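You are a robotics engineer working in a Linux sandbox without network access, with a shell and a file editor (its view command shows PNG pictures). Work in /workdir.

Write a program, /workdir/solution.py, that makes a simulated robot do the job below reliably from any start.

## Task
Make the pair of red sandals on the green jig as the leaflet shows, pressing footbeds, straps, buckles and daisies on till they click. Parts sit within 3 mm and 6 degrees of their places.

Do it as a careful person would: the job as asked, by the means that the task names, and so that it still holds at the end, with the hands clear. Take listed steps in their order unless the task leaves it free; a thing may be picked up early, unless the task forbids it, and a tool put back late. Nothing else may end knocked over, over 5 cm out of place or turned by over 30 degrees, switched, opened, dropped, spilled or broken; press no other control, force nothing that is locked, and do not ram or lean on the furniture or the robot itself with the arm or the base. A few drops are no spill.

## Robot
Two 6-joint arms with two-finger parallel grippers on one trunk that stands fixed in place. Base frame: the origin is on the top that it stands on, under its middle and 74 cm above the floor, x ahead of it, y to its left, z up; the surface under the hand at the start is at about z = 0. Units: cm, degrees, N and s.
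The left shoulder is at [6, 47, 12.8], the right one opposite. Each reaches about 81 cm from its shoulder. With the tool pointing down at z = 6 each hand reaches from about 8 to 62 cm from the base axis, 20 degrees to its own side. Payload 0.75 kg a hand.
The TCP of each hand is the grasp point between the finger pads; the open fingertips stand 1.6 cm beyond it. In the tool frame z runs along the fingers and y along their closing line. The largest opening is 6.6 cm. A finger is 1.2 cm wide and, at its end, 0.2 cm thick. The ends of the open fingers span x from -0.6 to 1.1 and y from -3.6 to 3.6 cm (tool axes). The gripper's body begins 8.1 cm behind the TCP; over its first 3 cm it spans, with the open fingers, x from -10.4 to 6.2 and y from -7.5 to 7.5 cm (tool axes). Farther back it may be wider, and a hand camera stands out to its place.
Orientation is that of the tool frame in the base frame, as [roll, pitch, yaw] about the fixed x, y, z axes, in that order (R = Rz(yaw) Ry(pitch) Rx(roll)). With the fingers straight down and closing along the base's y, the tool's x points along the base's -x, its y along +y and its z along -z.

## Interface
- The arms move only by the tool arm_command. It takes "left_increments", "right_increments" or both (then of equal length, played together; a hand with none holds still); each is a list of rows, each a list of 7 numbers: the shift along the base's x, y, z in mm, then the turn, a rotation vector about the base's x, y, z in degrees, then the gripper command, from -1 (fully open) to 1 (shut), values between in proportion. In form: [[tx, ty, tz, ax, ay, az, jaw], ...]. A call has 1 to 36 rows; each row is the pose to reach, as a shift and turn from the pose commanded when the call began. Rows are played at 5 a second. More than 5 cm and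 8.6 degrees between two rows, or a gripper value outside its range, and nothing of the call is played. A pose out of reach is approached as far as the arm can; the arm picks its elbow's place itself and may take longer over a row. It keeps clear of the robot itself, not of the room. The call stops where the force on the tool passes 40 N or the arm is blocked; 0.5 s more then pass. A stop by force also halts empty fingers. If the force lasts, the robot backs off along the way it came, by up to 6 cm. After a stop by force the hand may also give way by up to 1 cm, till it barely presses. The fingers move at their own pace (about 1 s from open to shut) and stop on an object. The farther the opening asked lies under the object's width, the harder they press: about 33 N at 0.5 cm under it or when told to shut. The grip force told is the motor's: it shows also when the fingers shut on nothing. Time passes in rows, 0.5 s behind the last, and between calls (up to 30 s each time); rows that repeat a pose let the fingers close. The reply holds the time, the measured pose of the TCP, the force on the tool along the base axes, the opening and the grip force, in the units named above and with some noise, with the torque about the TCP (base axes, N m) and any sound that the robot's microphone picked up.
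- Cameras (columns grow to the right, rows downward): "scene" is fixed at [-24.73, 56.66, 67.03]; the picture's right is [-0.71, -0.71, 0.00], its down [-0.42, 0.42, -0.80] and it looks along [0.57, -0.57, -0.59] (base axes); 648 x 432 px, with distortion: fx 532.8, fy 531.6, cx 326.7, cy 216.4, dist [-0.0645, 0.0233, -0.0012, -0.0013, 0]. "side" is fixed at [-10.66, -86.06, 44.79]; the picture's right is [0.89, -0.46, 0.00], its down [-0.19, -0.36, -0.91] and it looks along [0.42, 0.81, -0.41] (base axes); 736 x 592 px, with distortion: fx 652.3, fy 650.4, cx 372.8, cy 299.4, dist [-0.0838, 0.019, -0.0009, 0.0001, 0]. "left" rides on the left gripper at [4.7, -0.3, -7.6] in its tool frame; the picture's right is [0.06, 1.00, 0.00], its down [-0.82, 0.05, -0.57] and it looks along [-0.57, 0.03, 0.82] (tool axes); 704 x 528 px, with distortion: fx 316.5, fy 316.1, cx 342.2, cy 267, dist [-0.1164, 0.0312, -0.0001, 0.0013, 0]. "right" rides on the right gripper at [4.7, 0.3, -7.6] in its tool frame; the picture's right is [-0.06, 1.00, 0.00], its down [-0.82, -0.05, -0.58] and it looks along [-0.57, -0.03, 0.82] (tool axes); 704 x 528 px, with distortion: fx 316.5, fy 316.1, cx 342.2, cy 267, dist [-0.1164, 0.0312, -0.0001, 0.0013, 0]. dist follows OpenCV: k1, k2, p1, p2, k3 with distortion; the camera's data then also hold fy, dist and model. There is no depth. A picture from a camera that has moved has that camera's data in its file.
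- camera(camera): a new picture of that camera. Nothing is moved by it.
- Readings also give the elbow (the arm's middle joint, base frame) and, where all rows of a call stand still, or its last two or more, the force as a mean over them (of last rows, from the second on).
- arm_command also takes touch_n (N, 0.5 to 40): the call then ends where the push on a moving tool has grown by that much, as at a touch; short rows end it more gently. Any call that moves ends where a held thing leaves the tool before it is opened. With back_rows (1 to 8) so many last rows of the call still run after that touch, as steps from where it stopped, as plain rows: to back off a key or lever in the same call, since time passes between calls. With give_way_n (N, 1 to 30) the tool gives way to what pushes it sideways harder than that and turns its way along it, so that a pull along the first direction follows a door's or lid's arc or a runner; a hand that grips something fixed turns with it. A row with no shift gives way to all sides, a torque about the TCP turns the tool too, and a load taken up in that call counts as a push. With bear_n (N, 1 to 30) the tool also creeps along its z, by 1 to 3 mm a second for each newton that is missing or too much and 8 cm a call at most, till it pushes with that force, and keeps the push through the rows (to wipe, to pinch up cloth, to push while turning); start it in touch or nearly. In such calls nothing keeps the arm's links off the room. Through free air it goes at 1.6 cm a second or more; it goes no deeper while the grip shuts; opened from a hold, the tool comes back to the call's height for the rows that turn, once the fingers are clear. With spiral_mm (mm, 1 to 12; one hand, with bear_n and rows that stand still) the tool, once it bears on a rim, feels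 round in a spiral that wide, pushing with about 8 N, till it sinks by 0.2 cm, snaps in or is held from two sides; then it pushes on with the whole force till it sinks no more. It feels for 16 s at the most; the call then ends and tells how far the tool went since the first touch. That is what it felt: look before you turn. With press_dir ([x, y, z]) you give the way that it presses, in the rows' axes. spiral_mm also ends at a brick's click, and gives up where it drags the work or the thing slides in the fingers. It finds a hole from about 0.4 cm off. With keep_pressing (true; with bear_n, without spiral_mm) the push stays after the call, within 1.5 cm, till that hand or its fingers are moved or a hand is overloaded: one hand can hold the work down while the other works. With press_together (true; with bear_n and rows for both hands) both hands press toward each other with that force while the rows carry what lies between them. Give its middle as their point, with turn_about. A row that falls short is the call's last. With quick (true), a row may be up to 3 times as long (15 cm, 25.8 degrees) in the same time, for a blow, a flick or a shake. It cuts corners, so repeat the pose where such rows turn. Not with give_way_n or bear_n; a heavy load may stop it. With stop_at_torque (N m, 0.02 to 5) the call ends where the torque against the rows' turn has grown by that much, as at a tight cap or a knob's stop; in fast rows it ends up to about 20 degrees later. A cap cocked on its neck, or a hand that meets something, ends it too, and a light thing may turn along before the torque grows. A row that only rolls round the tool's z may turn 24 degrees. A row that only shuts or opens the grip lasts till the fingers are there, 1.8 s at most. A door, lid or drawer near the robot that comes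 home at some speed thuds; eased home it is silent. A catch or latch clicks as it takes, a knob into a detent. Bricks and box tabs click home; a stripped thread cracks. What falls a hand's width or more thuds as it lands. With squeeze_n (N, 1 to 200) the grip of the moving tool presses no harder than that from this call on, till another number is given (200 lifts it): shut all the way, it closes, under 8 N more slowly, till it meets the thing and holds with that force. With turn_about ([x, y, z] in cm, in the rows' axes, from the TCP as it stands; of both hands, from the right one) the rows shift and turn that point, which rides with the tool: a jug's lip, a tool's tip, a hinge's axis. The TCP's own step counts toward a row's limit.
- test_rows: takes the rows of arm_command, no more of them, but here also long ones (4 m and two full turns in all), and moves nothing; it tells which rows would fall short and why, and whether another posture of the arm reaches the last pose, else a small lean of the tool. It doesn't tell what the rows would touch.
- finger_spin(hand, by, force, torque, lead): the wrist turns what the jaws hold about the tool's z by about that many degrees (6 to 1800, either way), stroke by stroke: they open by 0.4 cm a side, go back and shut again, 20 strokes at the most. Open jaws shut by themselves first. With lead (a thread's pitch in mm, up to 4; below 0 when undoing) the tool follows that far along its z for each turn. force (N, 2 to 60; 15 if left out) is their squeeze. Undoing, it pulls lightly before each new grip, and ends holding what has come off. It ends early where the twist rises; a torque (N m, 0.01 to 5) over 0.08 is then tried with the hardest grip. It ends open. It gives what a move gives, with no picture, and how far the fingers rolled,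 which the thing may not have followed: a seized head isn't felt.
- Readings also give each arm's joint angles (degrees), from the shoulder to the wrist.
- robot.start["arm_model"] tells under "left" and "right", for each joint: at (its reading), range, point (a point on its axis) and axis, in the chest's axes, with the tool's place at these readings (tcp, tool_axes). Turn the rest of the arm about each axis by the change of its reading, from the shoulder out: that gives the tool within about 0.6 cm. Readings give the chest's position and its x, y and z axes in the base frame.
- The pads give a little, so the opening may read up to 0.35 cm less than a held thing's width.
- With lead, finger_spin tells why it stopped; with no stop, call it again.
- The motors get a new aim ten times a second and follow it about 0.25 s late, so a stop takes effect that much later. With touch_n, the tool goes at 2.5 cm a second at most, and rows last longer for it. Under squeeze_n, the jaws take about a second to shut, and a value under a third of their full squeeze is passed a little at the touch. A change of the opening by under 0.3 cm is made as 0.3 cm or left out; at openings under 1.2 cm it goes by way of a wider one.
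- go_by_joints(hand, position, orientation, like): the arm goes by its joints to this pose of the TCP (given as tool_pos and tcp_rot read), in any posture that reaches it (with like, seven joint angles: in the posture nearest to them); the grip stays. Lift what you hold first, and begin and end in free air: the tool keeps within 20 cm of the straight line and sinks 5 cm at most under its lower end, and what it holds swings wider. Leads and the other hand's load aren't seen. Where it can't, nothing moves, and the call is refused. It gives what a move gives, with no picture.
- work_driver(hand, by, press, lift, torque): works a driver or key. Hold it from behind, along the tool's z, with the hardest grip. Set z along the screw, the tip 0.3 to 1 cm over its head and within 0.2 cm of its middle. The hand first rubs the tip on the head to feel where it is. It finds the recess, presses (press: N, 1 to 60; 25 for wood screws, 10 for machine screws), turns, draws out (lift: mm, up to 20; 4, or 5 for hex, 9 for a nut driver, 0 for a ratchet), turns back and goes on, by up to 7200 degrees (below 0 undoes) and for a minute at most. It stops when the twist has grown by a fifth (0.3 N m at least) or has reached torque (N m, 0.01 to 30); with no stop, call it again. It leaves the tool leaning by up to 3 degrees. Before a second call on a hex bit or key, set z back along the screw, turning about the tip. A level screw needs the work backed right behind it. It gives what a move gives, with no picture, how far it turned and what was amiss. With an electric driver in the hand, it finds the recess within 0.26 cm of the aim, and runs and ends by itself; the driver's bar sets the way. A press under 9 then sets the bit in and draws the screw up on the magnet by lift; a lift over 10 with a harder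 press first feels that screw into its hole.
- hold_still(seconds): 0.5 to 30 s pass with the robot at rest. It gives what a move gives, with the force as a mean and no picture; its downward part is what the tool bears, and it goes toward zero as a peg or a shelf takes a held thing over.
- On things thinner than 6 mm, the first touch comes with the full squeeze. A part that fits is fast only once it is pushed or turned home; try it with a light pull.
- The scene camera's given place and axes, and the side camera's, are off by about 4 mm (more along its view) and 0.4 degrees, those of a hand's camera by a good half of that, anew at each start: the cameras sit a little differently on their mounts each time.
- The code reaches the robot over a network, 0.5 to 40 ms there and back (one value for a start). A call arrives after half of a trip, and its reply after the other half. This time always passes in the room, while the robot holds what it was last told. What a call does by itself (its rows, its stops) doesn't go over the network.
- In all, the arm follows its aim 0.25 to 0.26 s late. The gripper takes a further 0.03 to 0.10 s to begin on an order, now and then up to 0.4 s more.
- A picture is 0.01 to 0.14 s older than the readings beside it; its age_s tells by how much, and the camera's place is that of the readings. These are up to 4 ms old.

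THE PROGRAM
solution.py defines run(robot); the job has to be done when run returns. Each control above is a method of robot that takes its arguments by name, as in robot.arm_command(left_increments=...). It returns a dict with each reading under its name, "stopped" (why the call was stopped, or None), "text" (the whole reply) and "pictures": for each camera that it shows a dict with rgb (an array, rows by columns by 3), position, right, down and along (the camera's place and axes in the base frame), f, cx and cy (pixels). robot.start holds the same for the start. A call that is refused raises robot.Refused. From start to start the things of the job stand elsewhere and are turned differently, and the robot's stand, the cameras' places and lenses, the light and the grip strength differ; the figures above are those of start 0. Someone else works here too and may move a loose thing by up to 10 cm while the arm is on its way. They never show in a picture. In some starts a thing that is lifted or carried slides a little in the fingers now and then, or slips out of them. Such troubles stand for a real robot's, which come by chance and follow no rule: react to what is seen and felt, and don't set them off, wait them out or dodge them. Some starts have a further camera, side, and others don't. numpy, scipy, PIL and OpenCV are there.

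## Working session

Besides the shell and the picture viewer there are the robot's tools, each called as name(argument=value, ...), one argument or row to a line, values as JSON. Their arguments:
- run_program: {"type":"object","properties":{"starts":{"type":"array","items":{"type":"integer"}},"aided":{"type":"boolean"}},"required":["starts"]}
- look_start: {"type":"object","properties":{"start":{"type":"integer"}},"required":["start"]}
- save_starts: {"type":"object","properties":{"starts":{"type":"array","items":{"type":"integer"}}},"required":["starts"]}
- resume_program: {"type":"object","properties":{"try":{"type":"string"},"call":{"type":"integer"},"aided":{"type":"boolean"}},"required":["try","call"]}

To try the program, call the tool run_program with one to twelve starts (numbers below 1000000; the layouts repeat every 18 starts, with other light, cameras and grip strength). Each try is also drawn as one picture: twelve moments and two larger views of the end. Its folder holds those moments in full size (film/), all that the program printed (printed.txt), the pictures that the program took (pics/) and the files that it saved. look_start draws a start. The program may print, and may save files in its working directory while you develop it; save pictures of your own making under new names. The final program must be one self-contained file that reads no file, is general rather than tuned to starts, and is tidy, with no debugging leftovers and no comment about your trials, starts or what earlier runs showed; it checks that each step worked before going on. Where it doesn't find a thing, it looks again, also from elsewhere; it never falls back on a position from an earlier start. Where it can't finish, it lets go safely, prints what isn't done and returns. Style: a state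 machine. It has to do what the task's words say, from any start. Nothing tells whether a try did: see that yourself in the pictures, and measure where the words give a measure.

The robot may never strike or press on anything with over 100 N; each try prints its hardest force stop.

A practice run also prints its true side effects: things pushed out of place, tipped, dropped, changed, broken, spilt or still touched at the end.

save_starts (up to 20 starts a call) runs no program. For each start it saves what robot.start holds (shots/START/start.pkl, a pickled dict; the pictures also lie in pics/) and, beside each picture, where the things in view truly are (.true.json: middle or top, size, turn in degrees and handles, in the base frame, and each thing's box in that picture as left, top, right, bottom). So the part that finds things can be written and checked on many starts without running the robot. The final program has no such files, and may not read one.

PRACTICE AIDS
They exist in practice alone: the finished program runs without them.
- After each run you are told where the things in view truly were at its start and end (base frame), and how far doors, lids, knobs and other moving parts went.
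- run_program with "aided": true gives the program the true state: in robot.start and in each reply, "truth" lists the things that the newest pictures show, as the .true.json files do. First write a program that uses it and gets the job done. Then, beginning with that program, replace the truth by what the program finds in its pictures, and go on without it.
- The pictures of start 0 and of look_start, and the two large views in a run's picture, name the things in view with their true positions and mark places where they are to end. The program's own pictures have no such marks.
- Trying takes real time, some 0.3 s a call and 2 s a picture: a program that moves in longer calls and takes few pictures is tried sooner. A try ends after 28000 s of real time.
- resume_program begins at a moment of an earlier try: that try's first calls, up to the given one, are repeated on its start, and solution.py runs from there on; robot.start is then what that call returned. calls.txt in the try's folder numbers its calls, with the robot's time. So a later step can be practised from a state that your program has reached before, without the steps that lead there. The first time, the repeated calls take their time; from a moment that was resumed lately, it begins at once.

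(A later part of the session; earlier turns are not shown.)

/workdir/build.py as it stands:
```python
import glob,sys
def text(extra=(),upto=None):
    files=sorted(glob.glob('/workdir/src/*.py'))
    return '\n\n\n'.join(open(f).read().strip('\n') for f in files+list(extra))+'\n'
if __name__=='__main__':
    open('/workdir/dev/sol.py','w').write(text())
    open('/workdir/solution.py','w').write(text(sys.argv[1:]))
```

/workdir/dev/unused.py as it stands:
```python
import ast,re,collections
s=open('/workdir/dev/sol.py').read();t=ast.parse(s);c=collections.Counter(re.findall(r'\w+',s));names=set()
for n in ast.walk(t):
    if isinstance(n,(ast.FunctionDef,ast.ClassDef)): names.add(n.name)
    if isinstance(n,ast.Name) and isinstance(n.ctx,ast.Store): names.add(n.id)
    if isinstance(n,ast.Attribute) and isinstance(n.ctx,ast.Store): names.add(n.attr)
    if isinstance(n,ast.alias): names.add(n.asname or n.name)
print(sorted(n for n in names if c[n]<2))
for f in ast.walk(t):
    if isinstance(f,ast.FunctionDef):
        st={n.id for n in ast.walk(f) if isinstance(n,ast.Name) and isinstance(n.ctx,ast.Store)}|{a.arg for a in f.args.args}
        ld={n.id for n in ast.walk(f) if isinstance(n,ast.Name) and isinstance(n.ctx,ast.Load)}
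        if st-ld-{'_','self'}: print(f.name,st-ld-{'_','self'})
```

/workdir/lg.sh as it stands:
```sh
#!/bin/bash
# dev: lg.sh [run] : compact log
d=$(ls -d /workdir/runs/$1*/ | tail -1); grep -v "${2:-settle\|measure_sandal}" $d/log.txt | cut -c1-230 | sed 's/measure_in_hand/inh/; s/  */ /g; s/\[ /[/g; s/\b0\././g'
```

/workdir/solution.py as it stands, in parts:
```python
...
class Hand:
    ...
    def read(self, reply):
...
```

```bash
cd /workdir && cat src/f_hand.py src/h_parts.py
```

```text
# ---------------------------------------------------------------- arms

FULL_OPENING = 6.6
NEUTRAL = np.array([0, -8, 108, 0, 80, 0.])


class Blocked(Exception):
    """A move ended before its goal."""


class Ears:
    """What the microphone has picked up."""

    def __init__(self):
        self.snapped = False  # a part has clicked on, and has not popped off again
        self.popped = False  # some part has popped off

    def listen(self, reply):
        heard = reply.get('heard', '')
        self.snapped = (self.snapped or 'snap' in heard) and 'pop' not in heard
        self.popped |= 'pop' in heard


def camera_pose(picture):
    axes = np.c_[picture['right'], picture['down'], picture['along']]
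    return pose(Rotation.from_matrix(axes).as_matrix(), picture['position'])


class Hand:
    """One arm, moved in true poses of the tool despite its sag, friction and misreadings."""

    def __init__(self, robot, name, ears):
        self.robot, self.name, self.ears = robot, name, ears
        self.side = 1 if name == 'left' else -1
        self.shoulder = pose(at=np.round(np.add(robot.start['chest position'],
                                                robot.start['arm_model'][name]['point'][1]), 1))
        self.read(robot.start)
        self.linkage = Linkage(self.shoulder, invert(self.reading) @ camera_pose(robot.start['pictures'][name]))
        self.aim, self.aim_is_exact = self.reading, False
        self.lag = np.zeros(6)  # what the joints were last found to fall short by, near this posture
        self.grip, self.gains = FULL_OPENING, np.ones(3, np.float32)

    def view(self):
        return View(self.robot.camera(camera=self.name)['pictures'][self.name], self.linkage, self.joints, self.gains)

    def learn_camera(self, views):
        """Balances the colours on the bare table, and finds the camera's mount from the fingers' edges."""
        grid = level_grid(np.arange(8, 17, .5), self.side * np.arange(0, 28, .5), 0)
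        rgb = np.vstack([view.colours(view.project(grid))[view.shows(view.project(grid))] for view in views])
        self.gains *= TABLE_GREY / np.median(rgb[rgb.min(1) > .5 * np.percentile(rgb, 90)], 0)
        nudges = list(itertools.product((-.35, 0, .35), repeat=3))
        for trials, count in ((zip(itertools.cycle(views), nudges), 1), (itertools.product(views, [(0, 0, 0)]), 5)):
            best = sorted(itertools.starmap(self.fit_fingers, trials), key=lambda fit: -fit[0])[:count]
            self.linkage.mount = self.linkage.mount @ from_twist(np.median([twist for _, twist in best], 0))
        for view in views:
            view.hide_fingers(FINGER, self.opening)

    def fit_fingers(self, view, nudge):
        """How well the fingers fit a view when sought from this nudge, and how that would change the mount."""
        view = copy.copy(view)
        view.free = view.free.copy()
        view.hide_fingers(FINGER[:-1], self.opening)
        fingers = Body(make_fingers(FINGERTIP, self.opening), view.tool @ shift(*nudge))
        fit = fit_edges([fingers], [view], [], view.pose, spread(.3, .5), (20, 14, 10, 6, 3, 2), 3.)
        return fit.share, to_twist(invert(fit.carry @ fingers.pose @ self.linkage.mount) @ view.pose)

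    def read(self, reply):
        self.reading = pose(Rotation.from_euler('xyz', reply[self.name + '_tcp_rot'], degrees=True).as_matrix(),
                            reply[self.name + '_tool_pos'])
        self.joints = solve_chain(invert(self.shoulder) @ self.reading)
        self.opening = reply[self.name + '_opening']
        self.force = np.array(reply.get(self.name + '_mean force', reply[self.name + '_wrist_force']))
        self.posture = reply[self.name + '_joint angles']
        self.ears.listen(reply)

    @property
    def tool(self):
        return self.linkage.tool(self.joints)

    def aims(self, joints, ways=0.):
        """Commands that bring the joints to these angles when they turn these ways."""
        sag, friction = np.swapaxes([sag_and_friction(row) for row in joints], 0, 1)
        return joints - sag + self.lag + friction * ways

    def rows(self, aims, origin):
        poses = self.shoulder @ chain(aims)[0]
        turns = Rotation.from_matrix(poses[:, :3, :3] @ origin[:3, :3].T).as_rotvec(degrees=True)
        for before, after in itertools.pairwise(turns):
            if np.linalg.norm(after - before) > 180:
                after -= 360 * unit(after)
        jaw = np.clip(1 - 2 * self.grip / FULL_OPENING, -1, 1)
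        rows = np.c_[10 * (poses[:, :3, 3] - origin[:3, 3]), turns, np.full(len(poses), jaw)]
        return {self.name + '_increments': rows.tolist()}, poses[-1]

    def play(self, aims, **options):
        before = invert(self.shoulder) @ self.aim
        distance, angle = apart(before, chain(aims[0])[0])
        lead_in = np.linspace(solve_chain(before), aims[0], int(max(distance / 4, angle / 7)) + 2)[1:-1]
        aims = np.vstack([lead_in, aims])
        for first in range(0, len(aims), 24):
            rows, last = self.rows(aims[first:first + 24], self.aim)
            reply = self.robot.arm_command(**rows, **options)
            self.aim = last
            self.read(reply)
            if reply['stopped'] or 'out of reach' in reply['text']:
                self.aim, self.aim_is_exact = self.reading, False
                raise Blocked(reply['stopped'] or 'out of reach')

    def recover_aim(self):
        """After a stop the commanded pose is known only roughly; a move by joints sets it anew."""
        if not self.aim_is_exact:
            self.aim = self.shoulder @ chain(self.aims([self.joints])[0])[0]
            angles = Rotation.from_matrix(self.aim[:3, :3]).as_euler('xyz', degrees=True)
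            self.read(self.robot.go_by_joints(hand=self.name, position=self.aim[:3, 3].tolist(),
                                              orientation=angles.tolist(), like=list(self.posture)))
            self.aim_is_exact = True

    def follow(self, path, speed=3.5):
        """Runs along a dense path of joint angles, at most speed cm a row, easing in and out."""
        poses = chain(path)[0]
        distance, angle = apart(poses[:-1], poses[1:])
        length = np.r_[0, np.cumsum(np.maximum(distance / speed, angle / min(6., 3 * speed)))]
        count = int(length[-1]) + 2
        pace = np.ones(count)
        pace[[0, -1]] = .5
        at = np.cumsum(pace) / pace.sum() * length[-1]
        joints = np.array([np.interp(at, length, column) for column in path.T]).T
        ways = np.clip(np.diff(joints, axis=0, prepend=path[:1]) / .05, -1, 1)
        self.play(np.vstack([self.aims(joints, ways), self.aims(joints[-1:], ways[-1]), self.aims(joints[-1:])]))

    def slide(self, goal, speed=1.):
        """Goes straight to the goal."""
        path = self.linkage.joints(between(self.tool, goal, np.linspace(0, 1, 12)))
        if not within_limits(path, -3).all():
            raise Blocked('out of reach')
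        self.follow(path, speed)

    def settle(self, goal, tolerance=.06, tries=5):
        """Nudges the joints, in free air, until the fingertips rest at the goal."""
        wanted = self.linkage.joints(goal)
        for _ in range(tries):
            if self.miss(goal) < tolerance:
                break
            nudge = self.aims([wanted], np.clip((wanted - self.joints) / .04, -1, 1))
            self.play(np.vstack([nudge, nudge, self.aims([wanted])]))
            self.lag = np.clip(self.lag + .6 * (wanted - self.joints), -.5, .5)

    def miss(self, goal):
        distance, angle = apart(self.tool @ shift(z=1.6), goal @ shift(z=1.6))
        return max(distance, angle / 10)

    def push(self, over, force):
        """Presses straight down with this force, from its present height over that pose."""
        joints = self.linkage.joints(shift(z=self.tool[2, 3] - over[2, 3]) @ over)
        tool, points, axes = chain(joints)
        give = np.cross(axes, tool[:3, 3] + TIP * tool[:3, 2] - points)[:, 2] / -STIFFNESS
        self.play(self.aims([joints] * 3, np.clip(give / .01, -1, 1)) + force * give)

    def relax(self):
        """Stops pressing, and stays where it is."""
        self.play(self.aims([self.joints] * 3))

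    def set_grip(self, opening, rows=4, **options):
        self.grip = opening
        self.play(np.repeat(self.aims([self.joints]), rows, 0), **options)

    def detour(self, goal, shares, swerve=0.):
        """Joint angles to the goal, rising by these shares towards the neutral posture after and before the ends."""
        ends = np.array([self.joints, self.linkage.joints(goal)])
        neutral = np.where([True, False, False, False, False, True], ends, NEUTRAL) + swerve
        vias = np.clip(ends + np.c_[list(shares)] * (neutral - ends), JOINT_LOW - 3, JOINT_HIGH + 3)
        return np.vstack([np.linspace(a, b, 1 + int(abs(b - a).max() / 1.5), endpoint=False)
                          for a, b in itertools.pairwise([ends[0], *vias, ends[1]])] + [ends[1]])

    def route(self, goal, room, points, levels, tight):
        """A path of joint angles to the goal that keeps these points of the tool clear, or None.

        Where it is tight, the path may swerve any way and pass closer to things.
        """
        if not within_limits(self.linkage.joints(goal), -3) or not room.roominess(goal[None], points, levels)[0]:
            return None
        ways = [(shares, 0.) for shares in sorted(itertools.product((0, .25, .55, 1), repeat=2), key=sum)]
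        if tight:
            dice = np.random.default_rng(0)
            ways = [(dice.uniform(.1, 1, 2), dice.normal(0, (30, 20, 20, 25, 20, 50), (2, 6))) for _ in range(120)]
        refusals = 0
        for shares, swerve in ways:
            path = self.detour(goal, shares, swerve)
            poses = self.linkage.tool(path)
            travelled = np.r_[0, np.cumsum(apart(poses[:-1], poses[1:])[0])]
            from_ends = np.minimum(travelled, travelled[-1] - travelled)
            roominess = room.roominess(poses, points, levels, np.minimum(.3 * from_ends, 2.5))
            needed = np.digitize(from_ends, (2, 6) if tight else (1, 3, 6))
            if (roominess >= needed)[travelled > 1].all() and min(shares) >= refusals / (8 if tight else 2):
                if self.can_follow(path[::-4][::-1]):
                    return path
                refusals += 1
        return None

    def can_follow(self, path):
        """Whether the robot would keep clear of itself on this path."""
        picks = np.unique(np.linspace(0, len(path) - 1, 30).round().astype(int))
        rows, _ = self.rows(self.aims(path[picks]), self.aim)
        return 'fall short' not in self.robot.test_rows(**rows)['text']

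    def viewpoints(self, target, distance, heading, pitch):
        """Tool poses that show the target above the fingertips, those most like the wish first."""
        turns, leans, nearer = [grid.ravel() for grid in np.meshgrid(
            np.arange(-180, 180, 15), np.arange(-30, 46, 7.5), (1, .85, .7, 1.2))]
        cameras = pose(down(heading + turns, pitch + leans)) @ self.linkage.mount
        cameras[:, :3, 3] = target - distance * nearer[:, None] * (cameras[:, :3, :3] @ unit(np.array([0, -.36, 1])))
        tools = cameras @ invert(self.linkage.mount)
        from_base = np.linalg.norm(np.array([cameras, tools])[..., :2, 3] - self.shoulder[:2, 3], axis=-1).min(0)
        order = np.argsort((turns / 35) ** 2 + (leans / 14) ** 2 + (np.log(nearer) / .17) ** 2
                           + 8 * ramp(from_base, 18, 10))
        return tools[order[within_limits(self.linkage.joints(tools), 3)[order]]]

    def upright_poses(self):
        """The tool's pose with the fingers straight down, turned as little as possible first."""
        return pose(down(yaw_of(self.tool) + 180 + np.array([0, 45, -45, 90, -90, 180])), self.tool[:3, 3])
# ---------------------------------------------------------------- parts

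PAD_MIDDLE, TIP = .3, 1.6  # x and z of the fingertips' middle in the tool's axes
LEANS = np.arange(-172.5, 181, 7.5)
FROM_ABOVE, FROM_THE_EDGES = LEANS[abs(LEANS) <= 38], LEANS[abs(abs(LEANS) - 90) <= 30]


@dataclass
class Pinch:
    """A place where a left part can be taken, with the fingers leaning round the closing line."""
    point: tuple
    across: np.ndarray  # turns x into the closing line
    width: float
    depth: float  # of the fingertips beyond the point
    leans: np.ndarray
    cost: float = 0.
    funnel: float = 0.  # how much the way in and out bends towards the part's z


@dataclass
class Grasp:
    tool: np.ndarray  # in the part's axes
    way_out: np.ndarray  # in the tool's axes
    width: float
    cost: float

    @property
    def gap(self):
        return min(round(self.width + 1.2, 1), FULL_OPENING)

    def backed_off(self, tool, distance):
        return tool @ shift(*distance * self.way_out)


@dataclass(eq=False)
class Kind:
    name: str
    shape: Shape
    colours: tuple  # what to look for
    seat: tuple  # its place on the left outsole
    lead_in: float  # how far above its seat it first meets the sandal
    leans: list  # turns about x and y in which it may be found
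    pinches: list
    folds: int = 1  # how many turns about z look the same
    soft: bool = False  # it gives in the grip
    small: bool = False  # one picture doesn't tell its distance, so the camera should look straight down on it


def band_pinches(points):
    """Pinches of an arch's band from its edges, at points given by x, z and the slope of the band's normal."""
    return [Pinch((x, 0, z), turn(1, -slope), .4, .2, FROM_THE_EDGES, 14) for x, z, slope in points]


ACROSS, ALONG = turn(2, 0), turn(2, 90)
UPRIGHT, FLAT = [(0, 0)], [(0, 0), (90, 0), (-90, 0), (112, 0), (-112, 0)]
TUMBLED = [(0, 0), (90, 0), (-90, 0), (0, 90), (0, -90), (180, 0)]
OUTSOLE, FOOTBED, *_ = KINDS = [
    Kind('outsole', make_outsole(), (CREAM,), (0, 0, 0), .8, UPRIGHT,
         [Pinch((-.11, -.7, .6), ACROSS, 5.6, .32, FROM_ABOVE),
          Pinch((-.07, -3, .6), ACROSS, 5.2, .32, FROM_ABOVE, 5),
          Pinch((-.05, -5, .6), ACROSS, 5, .32, FROM_ABOVE, 14)], soft=True),
    Kind('footbed', make_footbed(), (TAN,), (0, 0, 1), .6, UPRIGHT,
         [Pinch((-.1, -.6, .6), ACROSS, 5.46, .25, FROM_ABOVE),
          Pinch((-.08, -2.75, 1.1), ACROSS, 5.05, .6, FROM_ABOVE, 8)], soft=True),
    Kind('heel strap', make_heel_strap(), (RED,), (0, -6.15, 1.66), .9, TUMBLED,
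         [Pinch((0, 1.4, 3.5), ACROSS, 5.2, .7, LEANS), Pinch((0, -2.03, 3.8), ALONG, .4, .6, LEANS, 6)]
         + [Pinch((x, 1.5, 3.8), ACROSS, .4, .5, LEANS, 7) for x in (-2.4, 2.4)]),
    Kind('instep strap', make_arch(2.535, 1.3, [2.62, 2.92, 3.24, 3.22, 2.95, 2.82, 2.75, 2.68, 2.58], 1.1, .21, 4.83),
         (RED,), (-.08, -.52, 1.7), .9, FLAT,
         [Pinch((0, 0, 1.7), ACROSS, 5.4, .45, LEANS, 0, .8), Pinch((STUD_X, 0, 4.2), ALONG, 2.2, .9, FROM_ABOVE, 3)]
         + band_pinches([(2.535, 1.1, 0), (-2.535, 1.1, 0), (2.2, 3.3, 25), (-2, 3.1, 143)])),
    Kind('toe strap', make_arch(3.02, 1.2, [3.06, 3.02, 2.69, 2.34, 2.14, 2.15, 2.32, 2.63, 2.96], .8, .25, 3.81),
         (RED,), (.04, 3.63, 1.7), .9, FLAT,
         [Pinch((0, 0, 1.5), ACROSS, 6.4, .34, LEANS, 5, .8), Pinch((0, 0, 3.3), ALONG, 1.6, .9, FROM_ABOVE)]
         + band_pinches([(3.02, 1, 0), (-3.02, 1, 0), (1.7, 3.3, 78), (-1.6, 3, 116)])),
    Kind('buckle', make_buckle(), (RED, STEEL), (-.08 + STUD_X, -.52, 6.55), .5,
         [(0, 0), (30, 0), (0, 30), (22, 22), (22, -22), (90, 0), (0, 90), (180, 0)],
         [Pinch((0, 0, .4), ALONG, 1.9, .15, LEANS), Pinch((0, 0, .4), ACROSS, 2.4, .15, LEANS, .5)],
         folds=2, small=True),
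    Kind('daisy', make_daisy(), (YELLOW, WHITE), (.04 + STUD_X, 3.63, 5.53), .5,
         [(0, 0), (35, 0), (60, 0), (90, 0), (180, 0)],
         [Pinch((0, 0, .38), turn(2, yaw), 1.9, .13, LEANS) for yaw in (22.5, 67.5, 112.5, 157.5)],
         folds=8, small=True),
]


class Part(Body):
    def __init__(self, kind, side):
        super().__init__(kind.shape if side > 0 else kind.shape.mirrored(), None)
        self.kind, self.side = kind, side
        self.name = ('left ' if side > 0 else 'right ') + kind.name
        self.seat = shift(*np.multiply(kind.seat, (side, 1, 1)))
        self.on_jig = None  # its pose on the jig, once it is seated
        self.failed_steps = []
        self.set_downs = 0  # on its way to the seat
        self.silent_presses = 0  # how often it was pressed right down without a click, as when it is on already

    def rotations(self):
        """The ways it may lie, for a search."""
        leans = np.array([turn(0, x) @ turn(1, y) for x, y in self.kind.leans])
        return (turn(2, np.arange(0, 360, 12))[:, None] @ leans).reshape(-1, 3, 3)

    def clearance(self, grasp):
        """How far the open fingers stay from the part on their way in."""
        dots = apply(invert(np.array([grasp.backed_off(grasp.tool, way) for way in (0, .6, 1.2, 1.8, 2.4)])),
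                     self.shape.dots(.2)[0])
        x, y, z = dots[..., 0], abs(dots[..., 1]) - grasp.gap / 2, dots[..., 2]
        depths, *limits = np.transpose(FINGER)
        x0, x1, y0, y1 = [np.interp(z, depths, limit) for limit in limits]
        return np.max([x0 - x, x - x1, y0 - y, y - y1, z - TIP], 0).min()

    def grasps(self):
        """The ways to take it; tight ones and those like a failed one cost more."""
        out, mirror = [], np.diag([self.side, 1, 1])
        for pinch, flip in itertools.product(self.kind.pinches, (-90, 90)):
            for lean in pinch.leans:
                depth = pinch.depth - .25 * abs(np.sin(np.radians(2 * lean))) * (pinch.depth < .35)
                tool = (pose(mirror @ pinch.across @ mirror @ down(flip, lean), mirror @ pinch.point)
                        @ shift(-PAD_MIDDLE, 0, depth - TIP))
                grasp = Grasp(tool, unit(pinch.funnel * tool[2, :3] - (0, 0, 1)), pinch.width, pinch.cost)
                for failed in self.failed_steps:
                    distance, angle = apart(tool @ shift(z=TIP), failed.grasp.tool @ shift(z=TIP))
                    grasp.cost += 4 * (distance < 1) * ramp(angle, 30, 0)
                clearance = self.clearance(grasp) if pinch.width < 1 else 1
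                grasp.cost += 10 * ramp(clearance, .5, .25)
                if clearance > .25:
                    out.append(grasp)
        return out
```

```bash
cd /workdir && ls runs/037_start264 | head -30; sed -n 135,180p runs/037_start264/calls.txt | cut -c1-220; ./lg.sh 037_start264 | head -60 | cut -c1-200
```

```text
calls.txt
ck104.pkl
ck116.pkl
ck124.pkl
ck130.pkl
ck160.pkl
ck166.pkl
ck189.pkl
ck195.pkl
ck207.pkl
ck210.pkl
ck220.pkl
ck226.pkl
ck234.pkl
ck249.pkl
ck253.pkl
ck265.pkl
ck268.pkl
ck280.pkl
ck283.pkl
ck311.pkl
ck317.pkl
ck323.pkl
ck336.pkl
ck339.pkl
ck363.pkl
ck369.pkl
ck377.pkl
ck393.pkl
ck398.pkl
135 206.8 s arm_command
136 206.8 s camera
137 208.8 s arm_command
138 209.9 s arm_command
139 211.1 s arm_command
140 212.2 s arm_command
141 213.3 s arm_command
142 214.4 s arm_command
143 216.6 s arm_command
144 218.5 s arm_command
145 221.5 s arm_command
146 223.7 s arm_command
147 224.4 s go_by_joints
148 224.5 s test_rows
149 229.8 s arm_command
150 233.7 s arm_command
151 233.7 s camera
152 233.9 s test_rows
153 237.4 s arm_command
154 237.4 s camera
155 237.6 s test_rows
156 240.9 s arm_command
157 240.9 s camera
158 241.2 s test_rows
159 244.7 s arm_command
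160 244.7 s camera
161 247.1 s test_rows
162 250.1 s arm_command
163 250.1 s camera
164 250.2 s test_rows
165 255.2 s arm_command
166 255.2 s camera
167 256.5 s test_rows
168 256.5 s test_rows
169 256.6 s test_rows
170 258.3 s arm_command
171 258.3 s camera
172 260.4 s arm_command
173 262.7 s arm_command
174 264.6 s arm_command
175 267.5 s arm_command
176 269.7 s arm_command
177 270.4 s go_by_joints
178 270.5 s test_rows
179 274.8 s arm_command
180 274.8 s camera
 survey missing []
[78] examine left outsole
 examine .98 f1.00 true [40.2, 14.0, 2.3] y-90.0 t0 me [39.85 13.96 2.24] y-90 t0
 choose_step left w5.6 tilt 22>22 True
 measure_load .95 [.16 -.02 -.05 -.59 -.17 -.41] o5.54
 measure_load .97 [.19 -.02 -.03 -.69 -.31 -.38] o5.54
 measure_load .94 [.19 -. -.05 -.25 -.32 -.18] o5.54
 push [.02 .06 .11] 2:4/.09
 inspect .98 [.06 -. .12 .19 -.06 -.1 ] sandal [.05 -.02 -.28] true [37.2, -7.1, 2.6] y173.0 t0 me [36.76 -7.26 2.53] y173 t0
[124] examine right outsole
 examine .96 f1.00 true [40.2, -24.0, 2.3] y-90.0 t0 me [39.76 -24.22 2.29] y-90 t0
 choose_step right w5.6 tilt 0>0 True
 >> 145 stopped in row 9 (right hand): the held thing left the tool; the commanded pose is now the measured one 
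!! [145] pick right outsole: Blocked stopped in row 9 (right hand): the held thing left the tool; the commanded pose is now the measured 
[160] examine right outsole
 examine .94 f1.00 true [39.7, -24.0, 2.3] y-89.0 t0 me [39.26 -24.29 2.23] y-89 t0
 choose_step right w5.6 tilt 0>0 True
 >> 175 stopped in row 9 (right hand): the held thing left the tool; the commanded pose is now the measured one 
!! [175] pick right outsole: Blocked stopped in row 9 (right hand): the held thing left the tool; the commanded pose is now the measured 
[189] examine right outsole
 examine .98 f1.00 true [39.5, -24.3, 2.3] y-90.0 t0 me [39.06 -24.57 2.24] y-90 t0
 choose_step right w5.6 tilt 15>15 True
 measure_load .96 [.04 -. .02 -.29 -.42 -.11] o5.57
 measure_load .96 [.02 .02 -. .39 -.24 .04] o5.57
 measure_load .97 [.01 .02 . .29 -.24 .02] o5.57
 push [-.02 -.04 -.04] 2:9/-.05
 inspect .98 [-.01 -.01 .05 -.14 .01 -.19] sandal [-.01 -.02 -.27] true [26.4, -5.7, 2.6] y173.0 t0 me [25.94 -5.9 2.53] y173 t0
[226] examine left footbed
 examine .91 f0.95 true [40.2, 23.7, 2.4] y-90.0 t0 me [39.91 23.6 2.35] y-90 t0
 choose_step left w5.46 tilt 22>23 True
 measure_load .30/.66 [-1.28 . .46 -.04 -.73 -.18] o4.61
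 choose_step left w5.46 tilt 22>22 True
 measure_load .76 [-.03 .01 .06 -.33 -.08 .43] o4.61
 measure_load .42/.47 [-.17 -.04 -.13 -1.22 1.27 2.49] o5.1
 push [.09 -.05 .54] 2:2/.40
 measure_load .49/.57 [-.07 -.02 -.08 .06 1. 2.2 ] o5.13
 measure_load .50/.50 [-.09 .01 -.1 -.69 .58 1.87] o5.13
 measure_load .44/.47 [-.16 -.02 -.11 -.87 1.17 2.21] o5.13
 push [.05 -.03 .53] 2:3/.43
 measure_load .48/.50 [-.13 .1 -.09 .3 2.4 .39] o5.13
 measure_load .44/.47 [-.14 .03 -.11 -.44 2.24 1.56] o5.13
 measure_load .44/.47 [-.23 -.02 -.12 -.96 2.89 2.22] o5.13
 push [.11 -.1 .35] 2:6/.34
 push [.02 .13 .28] 4:9/.24 7:14/.22 10:17/.20 13:19/.17 16:18/.12 [-.01 -.03] SNAP
 inspect .94 [. .09 .1 .01 -.42 .53] sandal [.07 -. .46] true [37.2, -7.1, 3.7] y174.0 t0 me [36.76 -7.26 3.66] y173 t0
[317] examine right footbed
 examine .96 f0.97 true [40.2, -33.7, 2.4] y-90.0 t0 me [39.72 -33.93 2.4 ] y-90 t0
 choose_step right w5.46 tilt 0>0 True
 measure_load .72 [-.04 .02 .02 .37 -.55 -.45] o4.93
 measure_load .64/.69 [-.03 .02 .02 .62 -.63 -.43] o4.93
 measure_load .69 [.02 .01 -.09 .29 .01 -.24] o5.42
 push [.02 .05 .21] 2:6/.19
 push [.11 .11 .2 ] 4:8/.18 7:14/.16 10:16/.15 13:19/.13 16:21/.04 [.09 .07] SNAP
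 inspect .95 [-.02 -.02 .05 -.09 .11 -.19] sandal [-.02 -.05 -.42] true [26.4, -5.7, 3.7] y173.0 t0 me [25.93 -5.87 3.66] y172 t0
[369] examine left heel strap
 examine .84 f0.91 true [26.7, 9.5, 2.9] y-109.0 t11 me [26.33 9.49 2.92] y-109 t11
 choose_step left w5.2 tilt 13>15 True
 measure_load .96 [.1 -.01 -.08 -.51 -1.17 .1 ] o5.05
 measure_load .95 [.11 -. -.08 -.41 -1.37 .19] o5.05
 measure_load .96 [.09 . -.07 -.63 -1.17 .31] o5.05
```

```bash
cd /workdir && grep -l "left the tool" runs/*/printed.txt | head -40; grep -h -i "left the tool" runs/*/printed.txt | cut -c1-200 | sort | uniq -c | sort -rn | head -20; cat dev/hook.py | head -120
```

```text
runs/025_start205/printed.txt
runs/027_start210/printed.txt
runs/029_start210/printed.txt
runs/032_start220/printed.txt
runs/033_start228/printed.txt
runs/037_start264/printed.txt
      2 right toe strap: stopped in row 3 (right hand): the held thing left the tool; the commanded pose is now the measured one
      2 right outsole: stopped in row 9 (right hand): the held thing left the tool; the commanded pose is now the measured one
      1 right toe strap: stopped in row 8 (right hand): the held thing left the tool; the commanded pose is now the measured one
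      1 left outsole: stopped in row 9 (left hand): the held thing left the tool; the commanded pose is now the measured one
      1 left outsole: stopped in row 8 (left hand): the held thing left the tool; the commanded pose is now the measured one
      1 left outsole: stopped in row 5 (left hand): the held thing left the tool; the commanded pose is now the measured one
      1 left footbed: stopped in row 3 (left hand): the held thing left the tool; the commanded pose is now the measured one
# development only: logging, checkpoints
import pickle,time,os,glob,re,json,resource
np.set_printoptions(precision=2,suppress=True,linewidth=200)
CFG=json.load(open('/workdir/dev/cfg.json'))
LOG=open('log.txt','w')
def log(*a): print(*a,file=LOG,flush=True)
def tw(T): t=to_twist(T);return np.r_[t[:3],np.degrees(t[3:])].round(2)
class Spy:
    def __init__(s,r,n=0): s.r=r;s.start=r.start;s.Refused=r.Refused;s.n=n;s.truth={};s.t=0;s.seen=[];s.fails=0
    def __getattr__(s,k):
        if k in('r','__getstate__','__setstate__'): raise AttributeError(k)
        f=getattr(s.r,k)
        def g(**kw):
            r=f(**kw);s.n+=1;s.t=r.get('t',s.t)
            if r.get('truth') and k=='camera': s.seen=r['truth']
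            if k in('arm_command','hold_still'):
                if r['stopped'] or r.get('heard','snap')!='snap': log('   >>',s.n,(r['stopped'] or '')[:130],r.get('heard',''))
            if k=='test_rows' and 'fall short' in r['text']:
                s.fails+=1
                if s.fails in CFG.get('fails',[]): log('   test',r['text'][:330].replace('\n',' / '))
            return r
        return g
def unpack(v):
    if 'png' in v: v['image']=cv2.imdecode(v.pop('png'),1);v['free']=cv2.imdecode(v['free'],0)
    return v
def vstate(s):
    if not hasattr(s,'_png'): s._png=cv2.imencode('.jpg',s.image,[cv2.IMWRITE_JPEG_QUALITY,98,cv2.IMWRITE_JPEG_SAMPLING_FACTOR,cv2.IMWRITE_JPEG_SAMPLING_FACTOR_444])[1]
    d={k:v for k,v in s.__dict__.items() if k not in('image','_png')};d['png']=s._png;d['free']=cv2.imencode('.png',s.free)[1];return d
View.__getstate__=vstate;View.__setstate__=lambda s,d:s.__dict__.update(unpack(d))
class Pk(pickle.Pickler):
    def persistent_id(s,o):
        if isinstance(o,Spy): return 'robot'
        if isinstance(o,Kind): return 'kind:'+o.name
        if isinstance(o,type) and o.__name__ in globals() and globals()[o.__name__] is o and o.__module__ not in('builtins','numpy'): return 'cls:'+o.__name__
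def unpickle(path,robot=None):
    class Up(pickle.Unpickler):
        def persistent_load(s,i):
            return robot if i=='robot' else globals()[i[4:]] if i[:4]=='cls:' else [k for k in KINDS if k.name==i[5:]][0]
    j=Up(open(path,'rb')).load()
    for p in j.bench.parts:
        q=Part(p.kind,p.side);p.shape,p.seat=q.shape,q.seat
    return j
def truth_of(spy,part):
    c=[t for t in spy.seen if part.kind.name in t['name'] and 'centre' in t]
    if not c or part.pose is None: return ''
    t=min(c,key=lambda t:np.linalg.norm(part.middle-t['centre']));return f"true {t['centre']} y{t['yaw']} t{t['tilt']} me {part.middle} y{yaw_of(part.pose):.0f} t{tilt_of(part.pose):.0f}"
def wrap(cls,name,show):
    f=getattr(cls,name)
    def g(s,*a,**k):
        r=f(s,*a,**k);m=show(s,r,*a,**k)
        if m is not None: log('  ',name,m)
        return r
    setattr(cls,name,g)
def run(robot):
    spy=Spy(robot,CFG.get('call',0))
    job=unpickle(glob.glob(f"/workdir/runs/{CFG['from']}*/ck{CFG['call']}.pkl")[0],spy) if CFG.get('from') else Job(spy)
    job.spy=spy;globals()['JOB']=job
    if CFG.get('patch'): exec(open(CFG['patch']).read(),globals())
    def traced(name):
        f=getattr(Job,name)
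        def g(s):
            if name in CFG.get('ck',[]): Pk(open(f'ck{spy.n}.pkl','wb')).dump(s)
            if name=='examine' and CFG.get('until') and s.part.name==CFG['until']: return None
            if name in CFG['states']: log(f'[{spy.n}]',name,s.part.name if s.part else '')
            try: return f(s)
            except Exception as e:
                log(f'!! [{spy.n}] {name} {s.part and s.part.name}: {type(e).__name__} {str(e)[:100]}')
                if not os.path.exists(f'ck{spy.n}.pkl'): Pk(open(f'ckfail{spy.n}.pkl','wb')).dump(s)
                raise
        g.__name__=name;setattr(Job,name,g)
    for name in 'survey choose examine search_near search plan make_room approach pick carry set_down seat press inspect recover lay_down finish give_up'.split(): traced(name)
    job.state=getattr(job,job.state.__name__)
    try: job.run()
    except BaseException:
        import traceback;log(traceback.format_exc()[-700:]);Pk(open('ckcrash.pkl','wb')).dump(job)
    log('end',spy.n,spy.t,'cpu',round(time.process_time()),'MB',resource.getrusage(0).ru_maxrss//1024,'missing',[p.name for p in job.bench.parts if p.on_jig is None])
_up=unpickle
def unpickle(*a,**k):
    j=_up(*a,**k)
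    for p in j.bench.parts: p.__dict__.setdefault('silent_presses',0);p.__dict__.setdefault('failed_steps',[]);p.__dict__.setdefault('set_downs',0)
    return j
_up2=unpickle
def unpickle(*a,**k):
    j=_up2(*a,**k)
    if not hasattr(j,'ears'):
        j.ears=Ears()
        for h in j.hands: h.ears=j.ears
    return j
def tilt_of(frame): return np.degrees(np.arccos(np.clip(frame[..., 2, 2], -1, 1)))
```

```bash
cd /workdir && python build.py && python dev/unused.py; awk 'length>120' solution.py | wc -l; grep -n "open(\|pickle\|truth" solution.py; cmp solution.py sol_v2.py && echo same; python -c "import ast;ast.parse(open('solution.py').read())"; head -30 solution.py
```

```text
[]
0
same
"""Makes the pair of sandals on the jig, in the order of the leaflet.

The hand cameras are calibrated on the fingers, the jig and the boards; every
part is found by fitting its mesh to the edges in the pictures.  A state machine
then looks, plans, picks, carries, seats and checks one part after the other.
Units are cm, degrees and N; poses are 4 x 4 matrices.
"""
import collections
import contextlib
import copy
import functools
import itertools
from dataclasses import dataclass, replace

import cv2
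import numpy as np
from numpy.linalg import inv as invert
from scipy import ndimage
from scipy.interpolate import CubicSpline
from scipy.spatial.transform import Rotation


# ---------------------------------------------------------------- geometry

def turn(axis, degrees):
    """Rotation matrices about the x, y or z axis (0, 1, 2)."""
    angle = np.radians(degrees)
    out = np.zeros(np.shape(angle) + (3, 3))
    i, j = (axis + 1) % 3, (axis + 2) % 3
    out[..., axis, axis] = 1
```

run_program(
  starts=[9002,9003,9004,9005,9012,9034],
)

```text
start 9002: the program ran to its end; ended at 1387 s after 910 calls; force stops 0; side effects: none; picture: runs/038_start9002/film.png
truly, at the start (base frame, cm): sandal jig middle [30.4, 5.0, 1.3], turned -90.0 degrees; left child outsole middle [35.2, 24.0, 2.3], turned -90.0 degrees; right child outsole middle [35.2, -14.0, 2.3], turned -90.0 degrees; left child footbed middle [35.2, 33.7, 2.4], turned -90.0 degrees; heel strap middle [21.5, 23.7, 3.1], turned 107.0 degrees; left instep strap middle [20.6, 29.4, 1.9], turned -19.0 degrees; buckle middle [18.7, 37.8, 1.2], turned -94.0 degrees; left toe strap middle [22.0, 46.1, 1.3], turned -132.0 degrees; daisy button middle [33.2, 43.2, 1.3], turned 102.0 degrees; right child footbed middle [35.2, -23.7, 2.4], turned -90.0 degrees; heel strap middle [19.4, -12.1, 3.1], turned -171.0 degrees; right instep strap middle [21.9, -19.5, 1.9], turned 91.0 degrees; buckle middle [39.7, -35.3, 1.1], turned 56.0 degrees; right toe strap middle [0.4, -24.3, 0.8], turned -89.0 degrees; daisy button middle [44.0, -31.1, 1.3], turned -107.0 degrees; right sandal board middle [31.0, -22.5, 0.8], turned -90.0 degrees
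truly, at the end (base frame, cm): sandal jig middle [30.4, 5.0, 1.3], turned -90.0 degrees; left child outsole middle [30.8, 10.5, 2.6], turned -90.0 degrees; right child outsole middle [30.7, -0.6, 2.6], turned -90.0 degrees; left child footbed middle [30.8, 10.5, 3.7], turned -90.0 degrees; heel strap middle [24.6, 10.6, 5.7], turned -90.0 degrees; left instep strap middle [30.2, 10.6, 6.1], turned -90.0 degrees; buckle middle [30.2, 10.9, 8.7], turned 91.0 degrees; left toe strap middle [34.3, 10.5, 5.6], turned -91.0 degrees; daisy button middle [34.4, 10.8, 7.7], turned -137.0 degrees; right child footbed middle [30.7, -0.6, 3.7], turned -90.0 degrees; heel strap middle [24.6, -0.6, 5.7], turned -90.0 degrees; right instep strap middle [30.2, -0.6, 6.1], turned -90.0 degrees; buckle middle [30.2, -0.9, 8.7], turned -89.0 degrees; right toe strap middle [34.3, -0.5, 5.5], turned -89.0 degrees; daisy button middle [34.3, -0.8, 7.7], turned 45.0 degrees; left sandal board middle [31.0, 32.5, 0.8], turned -90.0 degrees
left buckle: out of reach
left buckle: out of reach
left buckle: out of reach
right buckle: it has been moved
right buckle: it is not where it was
Both sandals are made.

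start 9003: the program ran to its end; ended at 1337 s after 865 calls; force stops 0; side effects: none; picture: runs/038_start9003/film.png
truly, at the start (base frame, cm): sandal jig middle [30.4, 5.0, 1.3], turned -90.0 degrees; left child outsole middle [35.2, 24.0, 2.3], turned -90.0 degrees; right child outsole middle [35.2, -14.0, 2.3], turned -90.0 degrees; left child footbed middle [35.2, 33.7, 2.4], turned -90.0 degrees; heel strap middle [22.5, 20.7, 2.9], turned -107.0 degrees; left instep strap middle [21.3, 36.9, 1.9], turned 25.0 degrees; buckle middle [42.2, 43.0, 1.2], turned 65.0 degrees; left toe strap middle [22.2, 45.9, 1.3], turned -106.0 degrees; daisy button middle [38.2, 42.6, 1.3], turned -96.0 degrees; right child footbed middle [35.2, -23.7, 2.4], turned -90.0 degrees; heel strap middle [20.8, -11.3, 3.1], turned -119.0 degrees; right instep strap middle [21.5, -22.5, 3.4], turned -90.0 degrees; buckle middle [42.8, -32.3, 1.2], turned 129.0 degrees; right toe strap middle [8.6, -32.9, 0.8], turned -167.0 degrees; daisy button middle [29.0, -31.2, 1.3], turned 36.0 degrees; sandal leaflet middle [56.4, 2.6, 13.3], turned -90.0 degrees
truly, at the end (base frame, cm): sandal jig middle [30.4, 5.0, 1.3], turned -90.0 degrees; left child outsole middle [30.6, 10.5, 2.6], turned -89.0 degrees; right child outsole middle [30.7, -0.5, 2.6], turned -90.0 degrees; left child footbed middle [30.6, 10.5, 3.7], turned -89.0 degrees; heel strap middle [24.5, 10.4, 5.7], turned -89.0 degrees; left instep strap middle [30.1, 10.6, 6.1], turned -88.0 degrees; buckle middle [30.1, 10.9, 8.7], turned -90.0 degrees; left toe strap middle [34.2, 10.6, 5.6], turned -88.0 degrees; daisy button middle [34.2, 10.9, 7.7], turned -179.0 degrees; right child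 footbed middle [30.7, -0.5, 3.7], turned -90.0 degrees; heel strap middle [24.6, -0.5, 5.7], turned -90.0 degrees; right instep strap middle [30.2, -0.6, 6.1], turned -91.0 degrees; buckle middle [30.2, -0.9, 8.7], turned -89.0 degrees; right toe strap middle [34.3, -0.5, 5.5], turned -90.0 degrees; daisy button middle [34.3, -0.8, 7.7], turned -180.0 degrees; left sandal board middle [31.0, 32.5, 0.8], turned -90.0 degrees
right daisy: it has been moved
right daisy: it is not where it was
Both sandals are made.

start 9004: the program ran to its end; ended at 1359 s after 894 calls; force stops 0; side effects: none; picture: runs/038_start9004/film.png
truly, at the start (base frame, cm): sandal jig middle [35.4, 0.0, 1.3], turned -90.0 degrees; left child outsole middle [40.2, 19.0, 2.3], turned -90.0 degrees; right child outsole middle [40.2, -19.0, 2.3], turned -90.0 degrees; left child footbed middle [40.2, 28.7, 2.4], turned -90.0 degrees; heel strap middle [24.1, 16.9, 3.1], turned -15.0 degrees; left instep strap middle [27.2, 26.6, 1.9], turned -113.0 degrees; buckle middle [22.2, 35.2, 1.2], turned -163.0 degrees; left toe strap middle [33.2, 36.6, 1.6], turned -62.0 degrees; daisy button middle [47.6, 37.5, 1.3], turned 75.0 degrees; right child footbed middle [40.2, -28.7, 2.4], turned -90.0 degrees; heel strap middle [26.2, -19.0, 3.1], turned -90.0 degrees; right instep strap middle [26.8, -27.3, 1.9], turned -40.0 degrees; buckle middle [42.5, -35.7, 1.2], turned 130.0 degrees; right toe strap middle [17.5, -35.3, 0.8], turned 65.0 degrees; daisy button middle [38.4, -40.7, 0.9], turned -178.0 degrees; right sandal board middle [36.0, -27.5, 0.8], turned -90.0 degrees
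truly, at the end (base frame, cm): sandal jig middle [35.4, 0.0, 1.3], turned -90.0 degrees; left child outsole middle [35.7, 5.6, 2.6], turned -90.0 degrees; right child outsole middle [35.6, -5.5, 2.6], turned -90.0 degrees; left child footbed middle [35.7, 5.6, 3.7], turned -90.0 degrees; heel strap middle [29.5, 5.6, 5.7], turned -90.0 degrees; left instep strap middle [35.1, 5.6, 6.1], turned -90.0 degrees; buckle middle [35.2, 5.9, 8.7], turned -92.0 degrees; left toe strap middle [39.2, 5.5, 5.6], turned -90.0 degrees; daisy button middle [39.3, 5.8, 7.7], turned -91.0 degrees; right child footbed middle [35.6, -5.5, 3.7], turned -91.0 degrees; heel strap middle [29.5, -5.5, 5.7], turned -91.0 degrees; right instep strap middle [35.1, -5.6, 6.1], turned -91.0 degrees; buckle middle [35.1, -5.9, 8.7], turned 91.0 degrees; right toe strap middle [39.2, -5.5, 5.5], turned -90.0 degrees; daisy button middle [39.2, -5.8, 7.7], turned 2.0 degrees; right sandal board middle [36.0, -27.5, 0.8], turned -90.0 degrees
left instep strap: it has shifted in the fingers
Both sandals are made.

start 9005: the program ran to its end; ended at 1352 s after 900 calls; force stops 0; side effects: none; picture: runs/038_start9005/film.png
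truly, at the start (base frame, cm): sandal jig middle [30.4, 5.0, 1.3], turned -90.0 degrees; left child outsole middle [35.2, 24.0, 2.3], turned -90.0 degrees; right child outsole middle [35.2, -14.0, 2.3], turned -90.0 degrees; left child footbed middle [36.3, 36.2, 2.4], turned -112.0 degrees; heel strap middle [21.1, 22.8, 3.1], turned 141.0 degrees; left instep strap middle [21.5, 32.5, 3.4], turned -90.0 degrees; buckle middle [28.6, 43.6, 1.2], turned -130.0 degrees; left toe strap middle [24.4, 46.3, 1.4], turned 100.0 degrees; daisy button middle [33.6, 44.8, 1.3], turned -136.0 degrees; right child footbed middle [35.2, -23.7, 2.4], turned -90.0 degrees; heel strap middle [21.2, -14.0, 3.1], turned -90.0 degrees; right instep strap middle [21.0, -25.4, 1.9], turned 15.0 degrees; buckle middle [41.2, -33.6, 1.2], turned -140.0 degrees; right toe strap middle [7.3, -25.6, 0.8], turned 58.0 degrees; daisy button middle [29.7, -31.0, 1.3], turned -118.0 degrees; right sandal board middle [31.0, -22.5, 0.8], turned -90.0 degrees
truly, at the end (base frame, cm): sandal jig middle [30.5, 5.0, 1.3], turned -90.0 degrees; left child outsole middle [30.7, 10.5, 2.6], turned -90.0 degrees; right child outsole middle [30.6, -0.5, 2.6], turned -91.0 degrees; left child footbed middle [30.7, 10.5, 3.7], turned -89.0 degrees; heel strap middle [24.6, 10.5, 5.7], turned -90.0 degrees; left instep strap middle [30.2, 10.6, 6.1], turned -90.0 degrees; buckle middle [30.2, 10.9, 8.7], turned -91.0 degrees; left toe strap middle [34.3, 10.5, 5.6], turned -90.0 degrees; daisy button middle [34.3, 10.8, 7.7], turned -45.0 degrees; right child footbed middle [30.6, -0.5, 3.7], turned -91.0 degrees; heel strap middle [24.5, -0.5, 5.7], turned -91.0 degrees; right instep strap middle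 [30.1, -0.6, 6.1], turned -91.0 degrees; buckle middle [30.1, -0.9, 8.7], turned 90.0 degrees; right toe strap middle [34.2, -0.5, 5.5], turned -90.0 degrees; daisy button middle [34.2, -0.8, 7.7], turned -135.0 degrees; left sandal board middle [31.1, 32.5, 0.8], turned -90.0 degrees
left footbed: no place for it as it is held
left toe strap: it has been moved
left toe strap: it is not where it was
Both sandals are made.

start 9012: the program ran to its end; ended at 1582 s after 1046 calls; force stops 0; side effects: none; picture: runs/038_start9012/film.png
truly, at the start (base frame, cm): sandal jig middle [31.8, -6.1, 1.3], turned 173.0 degrees; left child outsole middle [40.2, 14.0, 2.3], turned -90.0 degrees; right child outsole middle [40.2, -24.0, 2.3], turned -90.0 degrees; left child footbed middle [40.2, 23.7, 2.4], turned -90.0 degrees; heel strap middle [26.7, 9.6, 2.9], turned -109.0 degrees; left instep strap middle [26.5, 22.5, 3.4], turned -90.0 degrees; buckle middle [22.5, 34.9, 1.2], turned 104.0 degrees; left toe strap middle [28.0, 31.9, 1.6], turned -33.0 degrees; daisy button middle [22.5, 25.8, 1.3], turned -47.0 degrees; right child footbed middle [40.2, -33.7, 2.4], turned -90.0 degrees; heel strap middle [26.2, -24.0, 3.1], turned -90.0 degrees; right instep strap middle [26.5, -32.5, 3.4], turned -90.0 degrees; buckle middle [41.0, -42.2, 1.2], turned -46.0 degrees; right toe strap middle [6.8, -32.2, 0.8], turned -124.0 degrees; daisy button middle [22.4, -45.7, 0.9], turned -65.0 degrees; left sandal board middle [36.0, 22.5, 0.8], turned -90.0 degrees
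truly, at the end (base frame, cm): sandal jig middle [31.8, -6.1, 1.3], turned 173.0 degrees; left child outsole middle [37.2, -7.0, 2.6], turned 172.0 degrees; right child outsole middle [26.3, -5.9, 2.6], turned 173.0 degrees; left child footbed middle [37.2, -7.0, 3.7], turned 172.0 degrees; heel strap middle [38.0, -0.9, 5.7], turned 172.0 degrees; left instep strap middle [37.4, -6.5, 6.1], turned 172.0 degrees; buckle middle [37.7, -6.5, 8.7], turned 172.0 degrees; left toe strap middle [36.7, -10.5, 5.6], turned 172.0 degrees; daisy button middle [14.5, 0.0, 0.5], turned 123.0 degrees; right child footbed middle [26.3, -5.9, 3.7], turned 173.0 degrees; heel strap middle [27.0, 0.2, 5.7], turned 173.0 degrees; right instep strap middle [26.3, -5.4, 6.1], turned 173.0 degrees; buckle middle [26.0, -5.3, 8.7], turned -5.0 degrees; right toe strap middle [26.0, -9.5, 5.5], turned 174.0 degrees; daisy button middle [22.4, -45.7, 0.9], turned -64.0 degrees; right sandal board middle [36.0, -32.5, 0.8], turned -90.0 degrees
right toe strap: out of reach
right toe strap: out of reach
left daisy: it is not where it was
left daisy: it is not where it was
left daisy: it is not where it was
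left daisy: it is not where it was
left daisy: no free way
left daisy: it is not where it was
left daisy: it is not where it was
left daisy: it is not where it was
left daisy: it has been moved
left daisy: it is not where it was
left daisy: it is not where it was
left daisy: it is not where it was
left daisy: it is not where it was
left daisy: it is not where it was
left daisy: no way to take it
left daisy: it is not where it was
Not done: left daisy, right daisy

start 9034: the program ran to its end; ended at 1418 s after 898 calls; force stops 0; side effects: none; picture: runs/038_start9034/film.png
truly, at the start (base frame, cm): sandal jig middle [34.3, 1.4, 1.3], turned 85.0 degrees; left child outsole middle [40.2, 19.0, 2.3], turned -90.0 degrees; right child outsole middle [40.2, -19.0, 2.3], turned -90.0 degrees; left child footbed middle [40.2, 28.7, 2.4], turned -90.0 degrees; heel strap middle [24.8, 19.4, 3.1], turned -1.0 degrees; left instep strap middle [26.5, 27.5, 3.4], turned -90.0 degrees; buckle middle [38.2, 37.3, 1.2], turned -92.0 degrees; left toe strap middle [22.7, 34.2, 1.6], turned -86.0 degrees; daisy button middle [44.3, 38.7, 1.3], turned 114.0 degrees; right child footbed middle [40.2, -28.7, 2.4], turned -90.0 degrees; heel strap middle [25.4, -16.6, 2.9], turned -43.0 degrees; right instep strap middle [26.5, -27.5, 3.4], turned -90.0 degrees; buckle middle [47.0, -39.8, 1.2], turned 44.0 degrees; right toe strap middle [22.5, -38.3, 1.5], turned -165.0 degrees; daisy button middle [22.6, -24.2, 1.3], turned 35.0 degrees; right sandal board middle [36.0, -27.5, 0.8], turned -90.0 degrees
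truly, at the end (base frame, cm): sandal jig middle [34.3, 1.4, 1.3], turned 85.0 degrees; left child outsole middle [33.5, -3.9, 2.6], turned 86.0 degrees; right child outsole middle [34.4, 6.8, 2.6], turned 85.0 degrees; left child footbed middle [33.5, -3.9, 3.7], turned 86.0 degrees; heel strap middle [39.6, -4.3, 5.7], turned 86.0 degrees; left instep strap middle [34.0, -4.0, 6.1], turned 86.0 degrees; buckle middle [34.0, -4.3, 8.7], turned 85.0 degrees; left toe strap middle [29.9, -3.6, 5.6], turned 85.0 degrees; daisy button middle [29.9, -3.9, 7.7], turned 41.0 degrees; right child footbed middle [34.4, 6.8, 3.7], turned 85.0 degrees; heel strap middle [40.5, 6.3, 5.7], turned 84.0 degrees; right instep strap middle [35.0, 6.9, 6.1], turned 85.0 degrees; buckle middle [35.0, 7.2, 8.7], turned -95.0 degrees; right toe strap middle [30.9, 7.1, 5.5], turned 85.0 degrees; daisy button middle [30.9, 7.4, 7.7], turned 85.0 degrees; left sandal board middle [36.0, 27.5, 0.8], turned -90.0 degrees
Both sandals are made.
```

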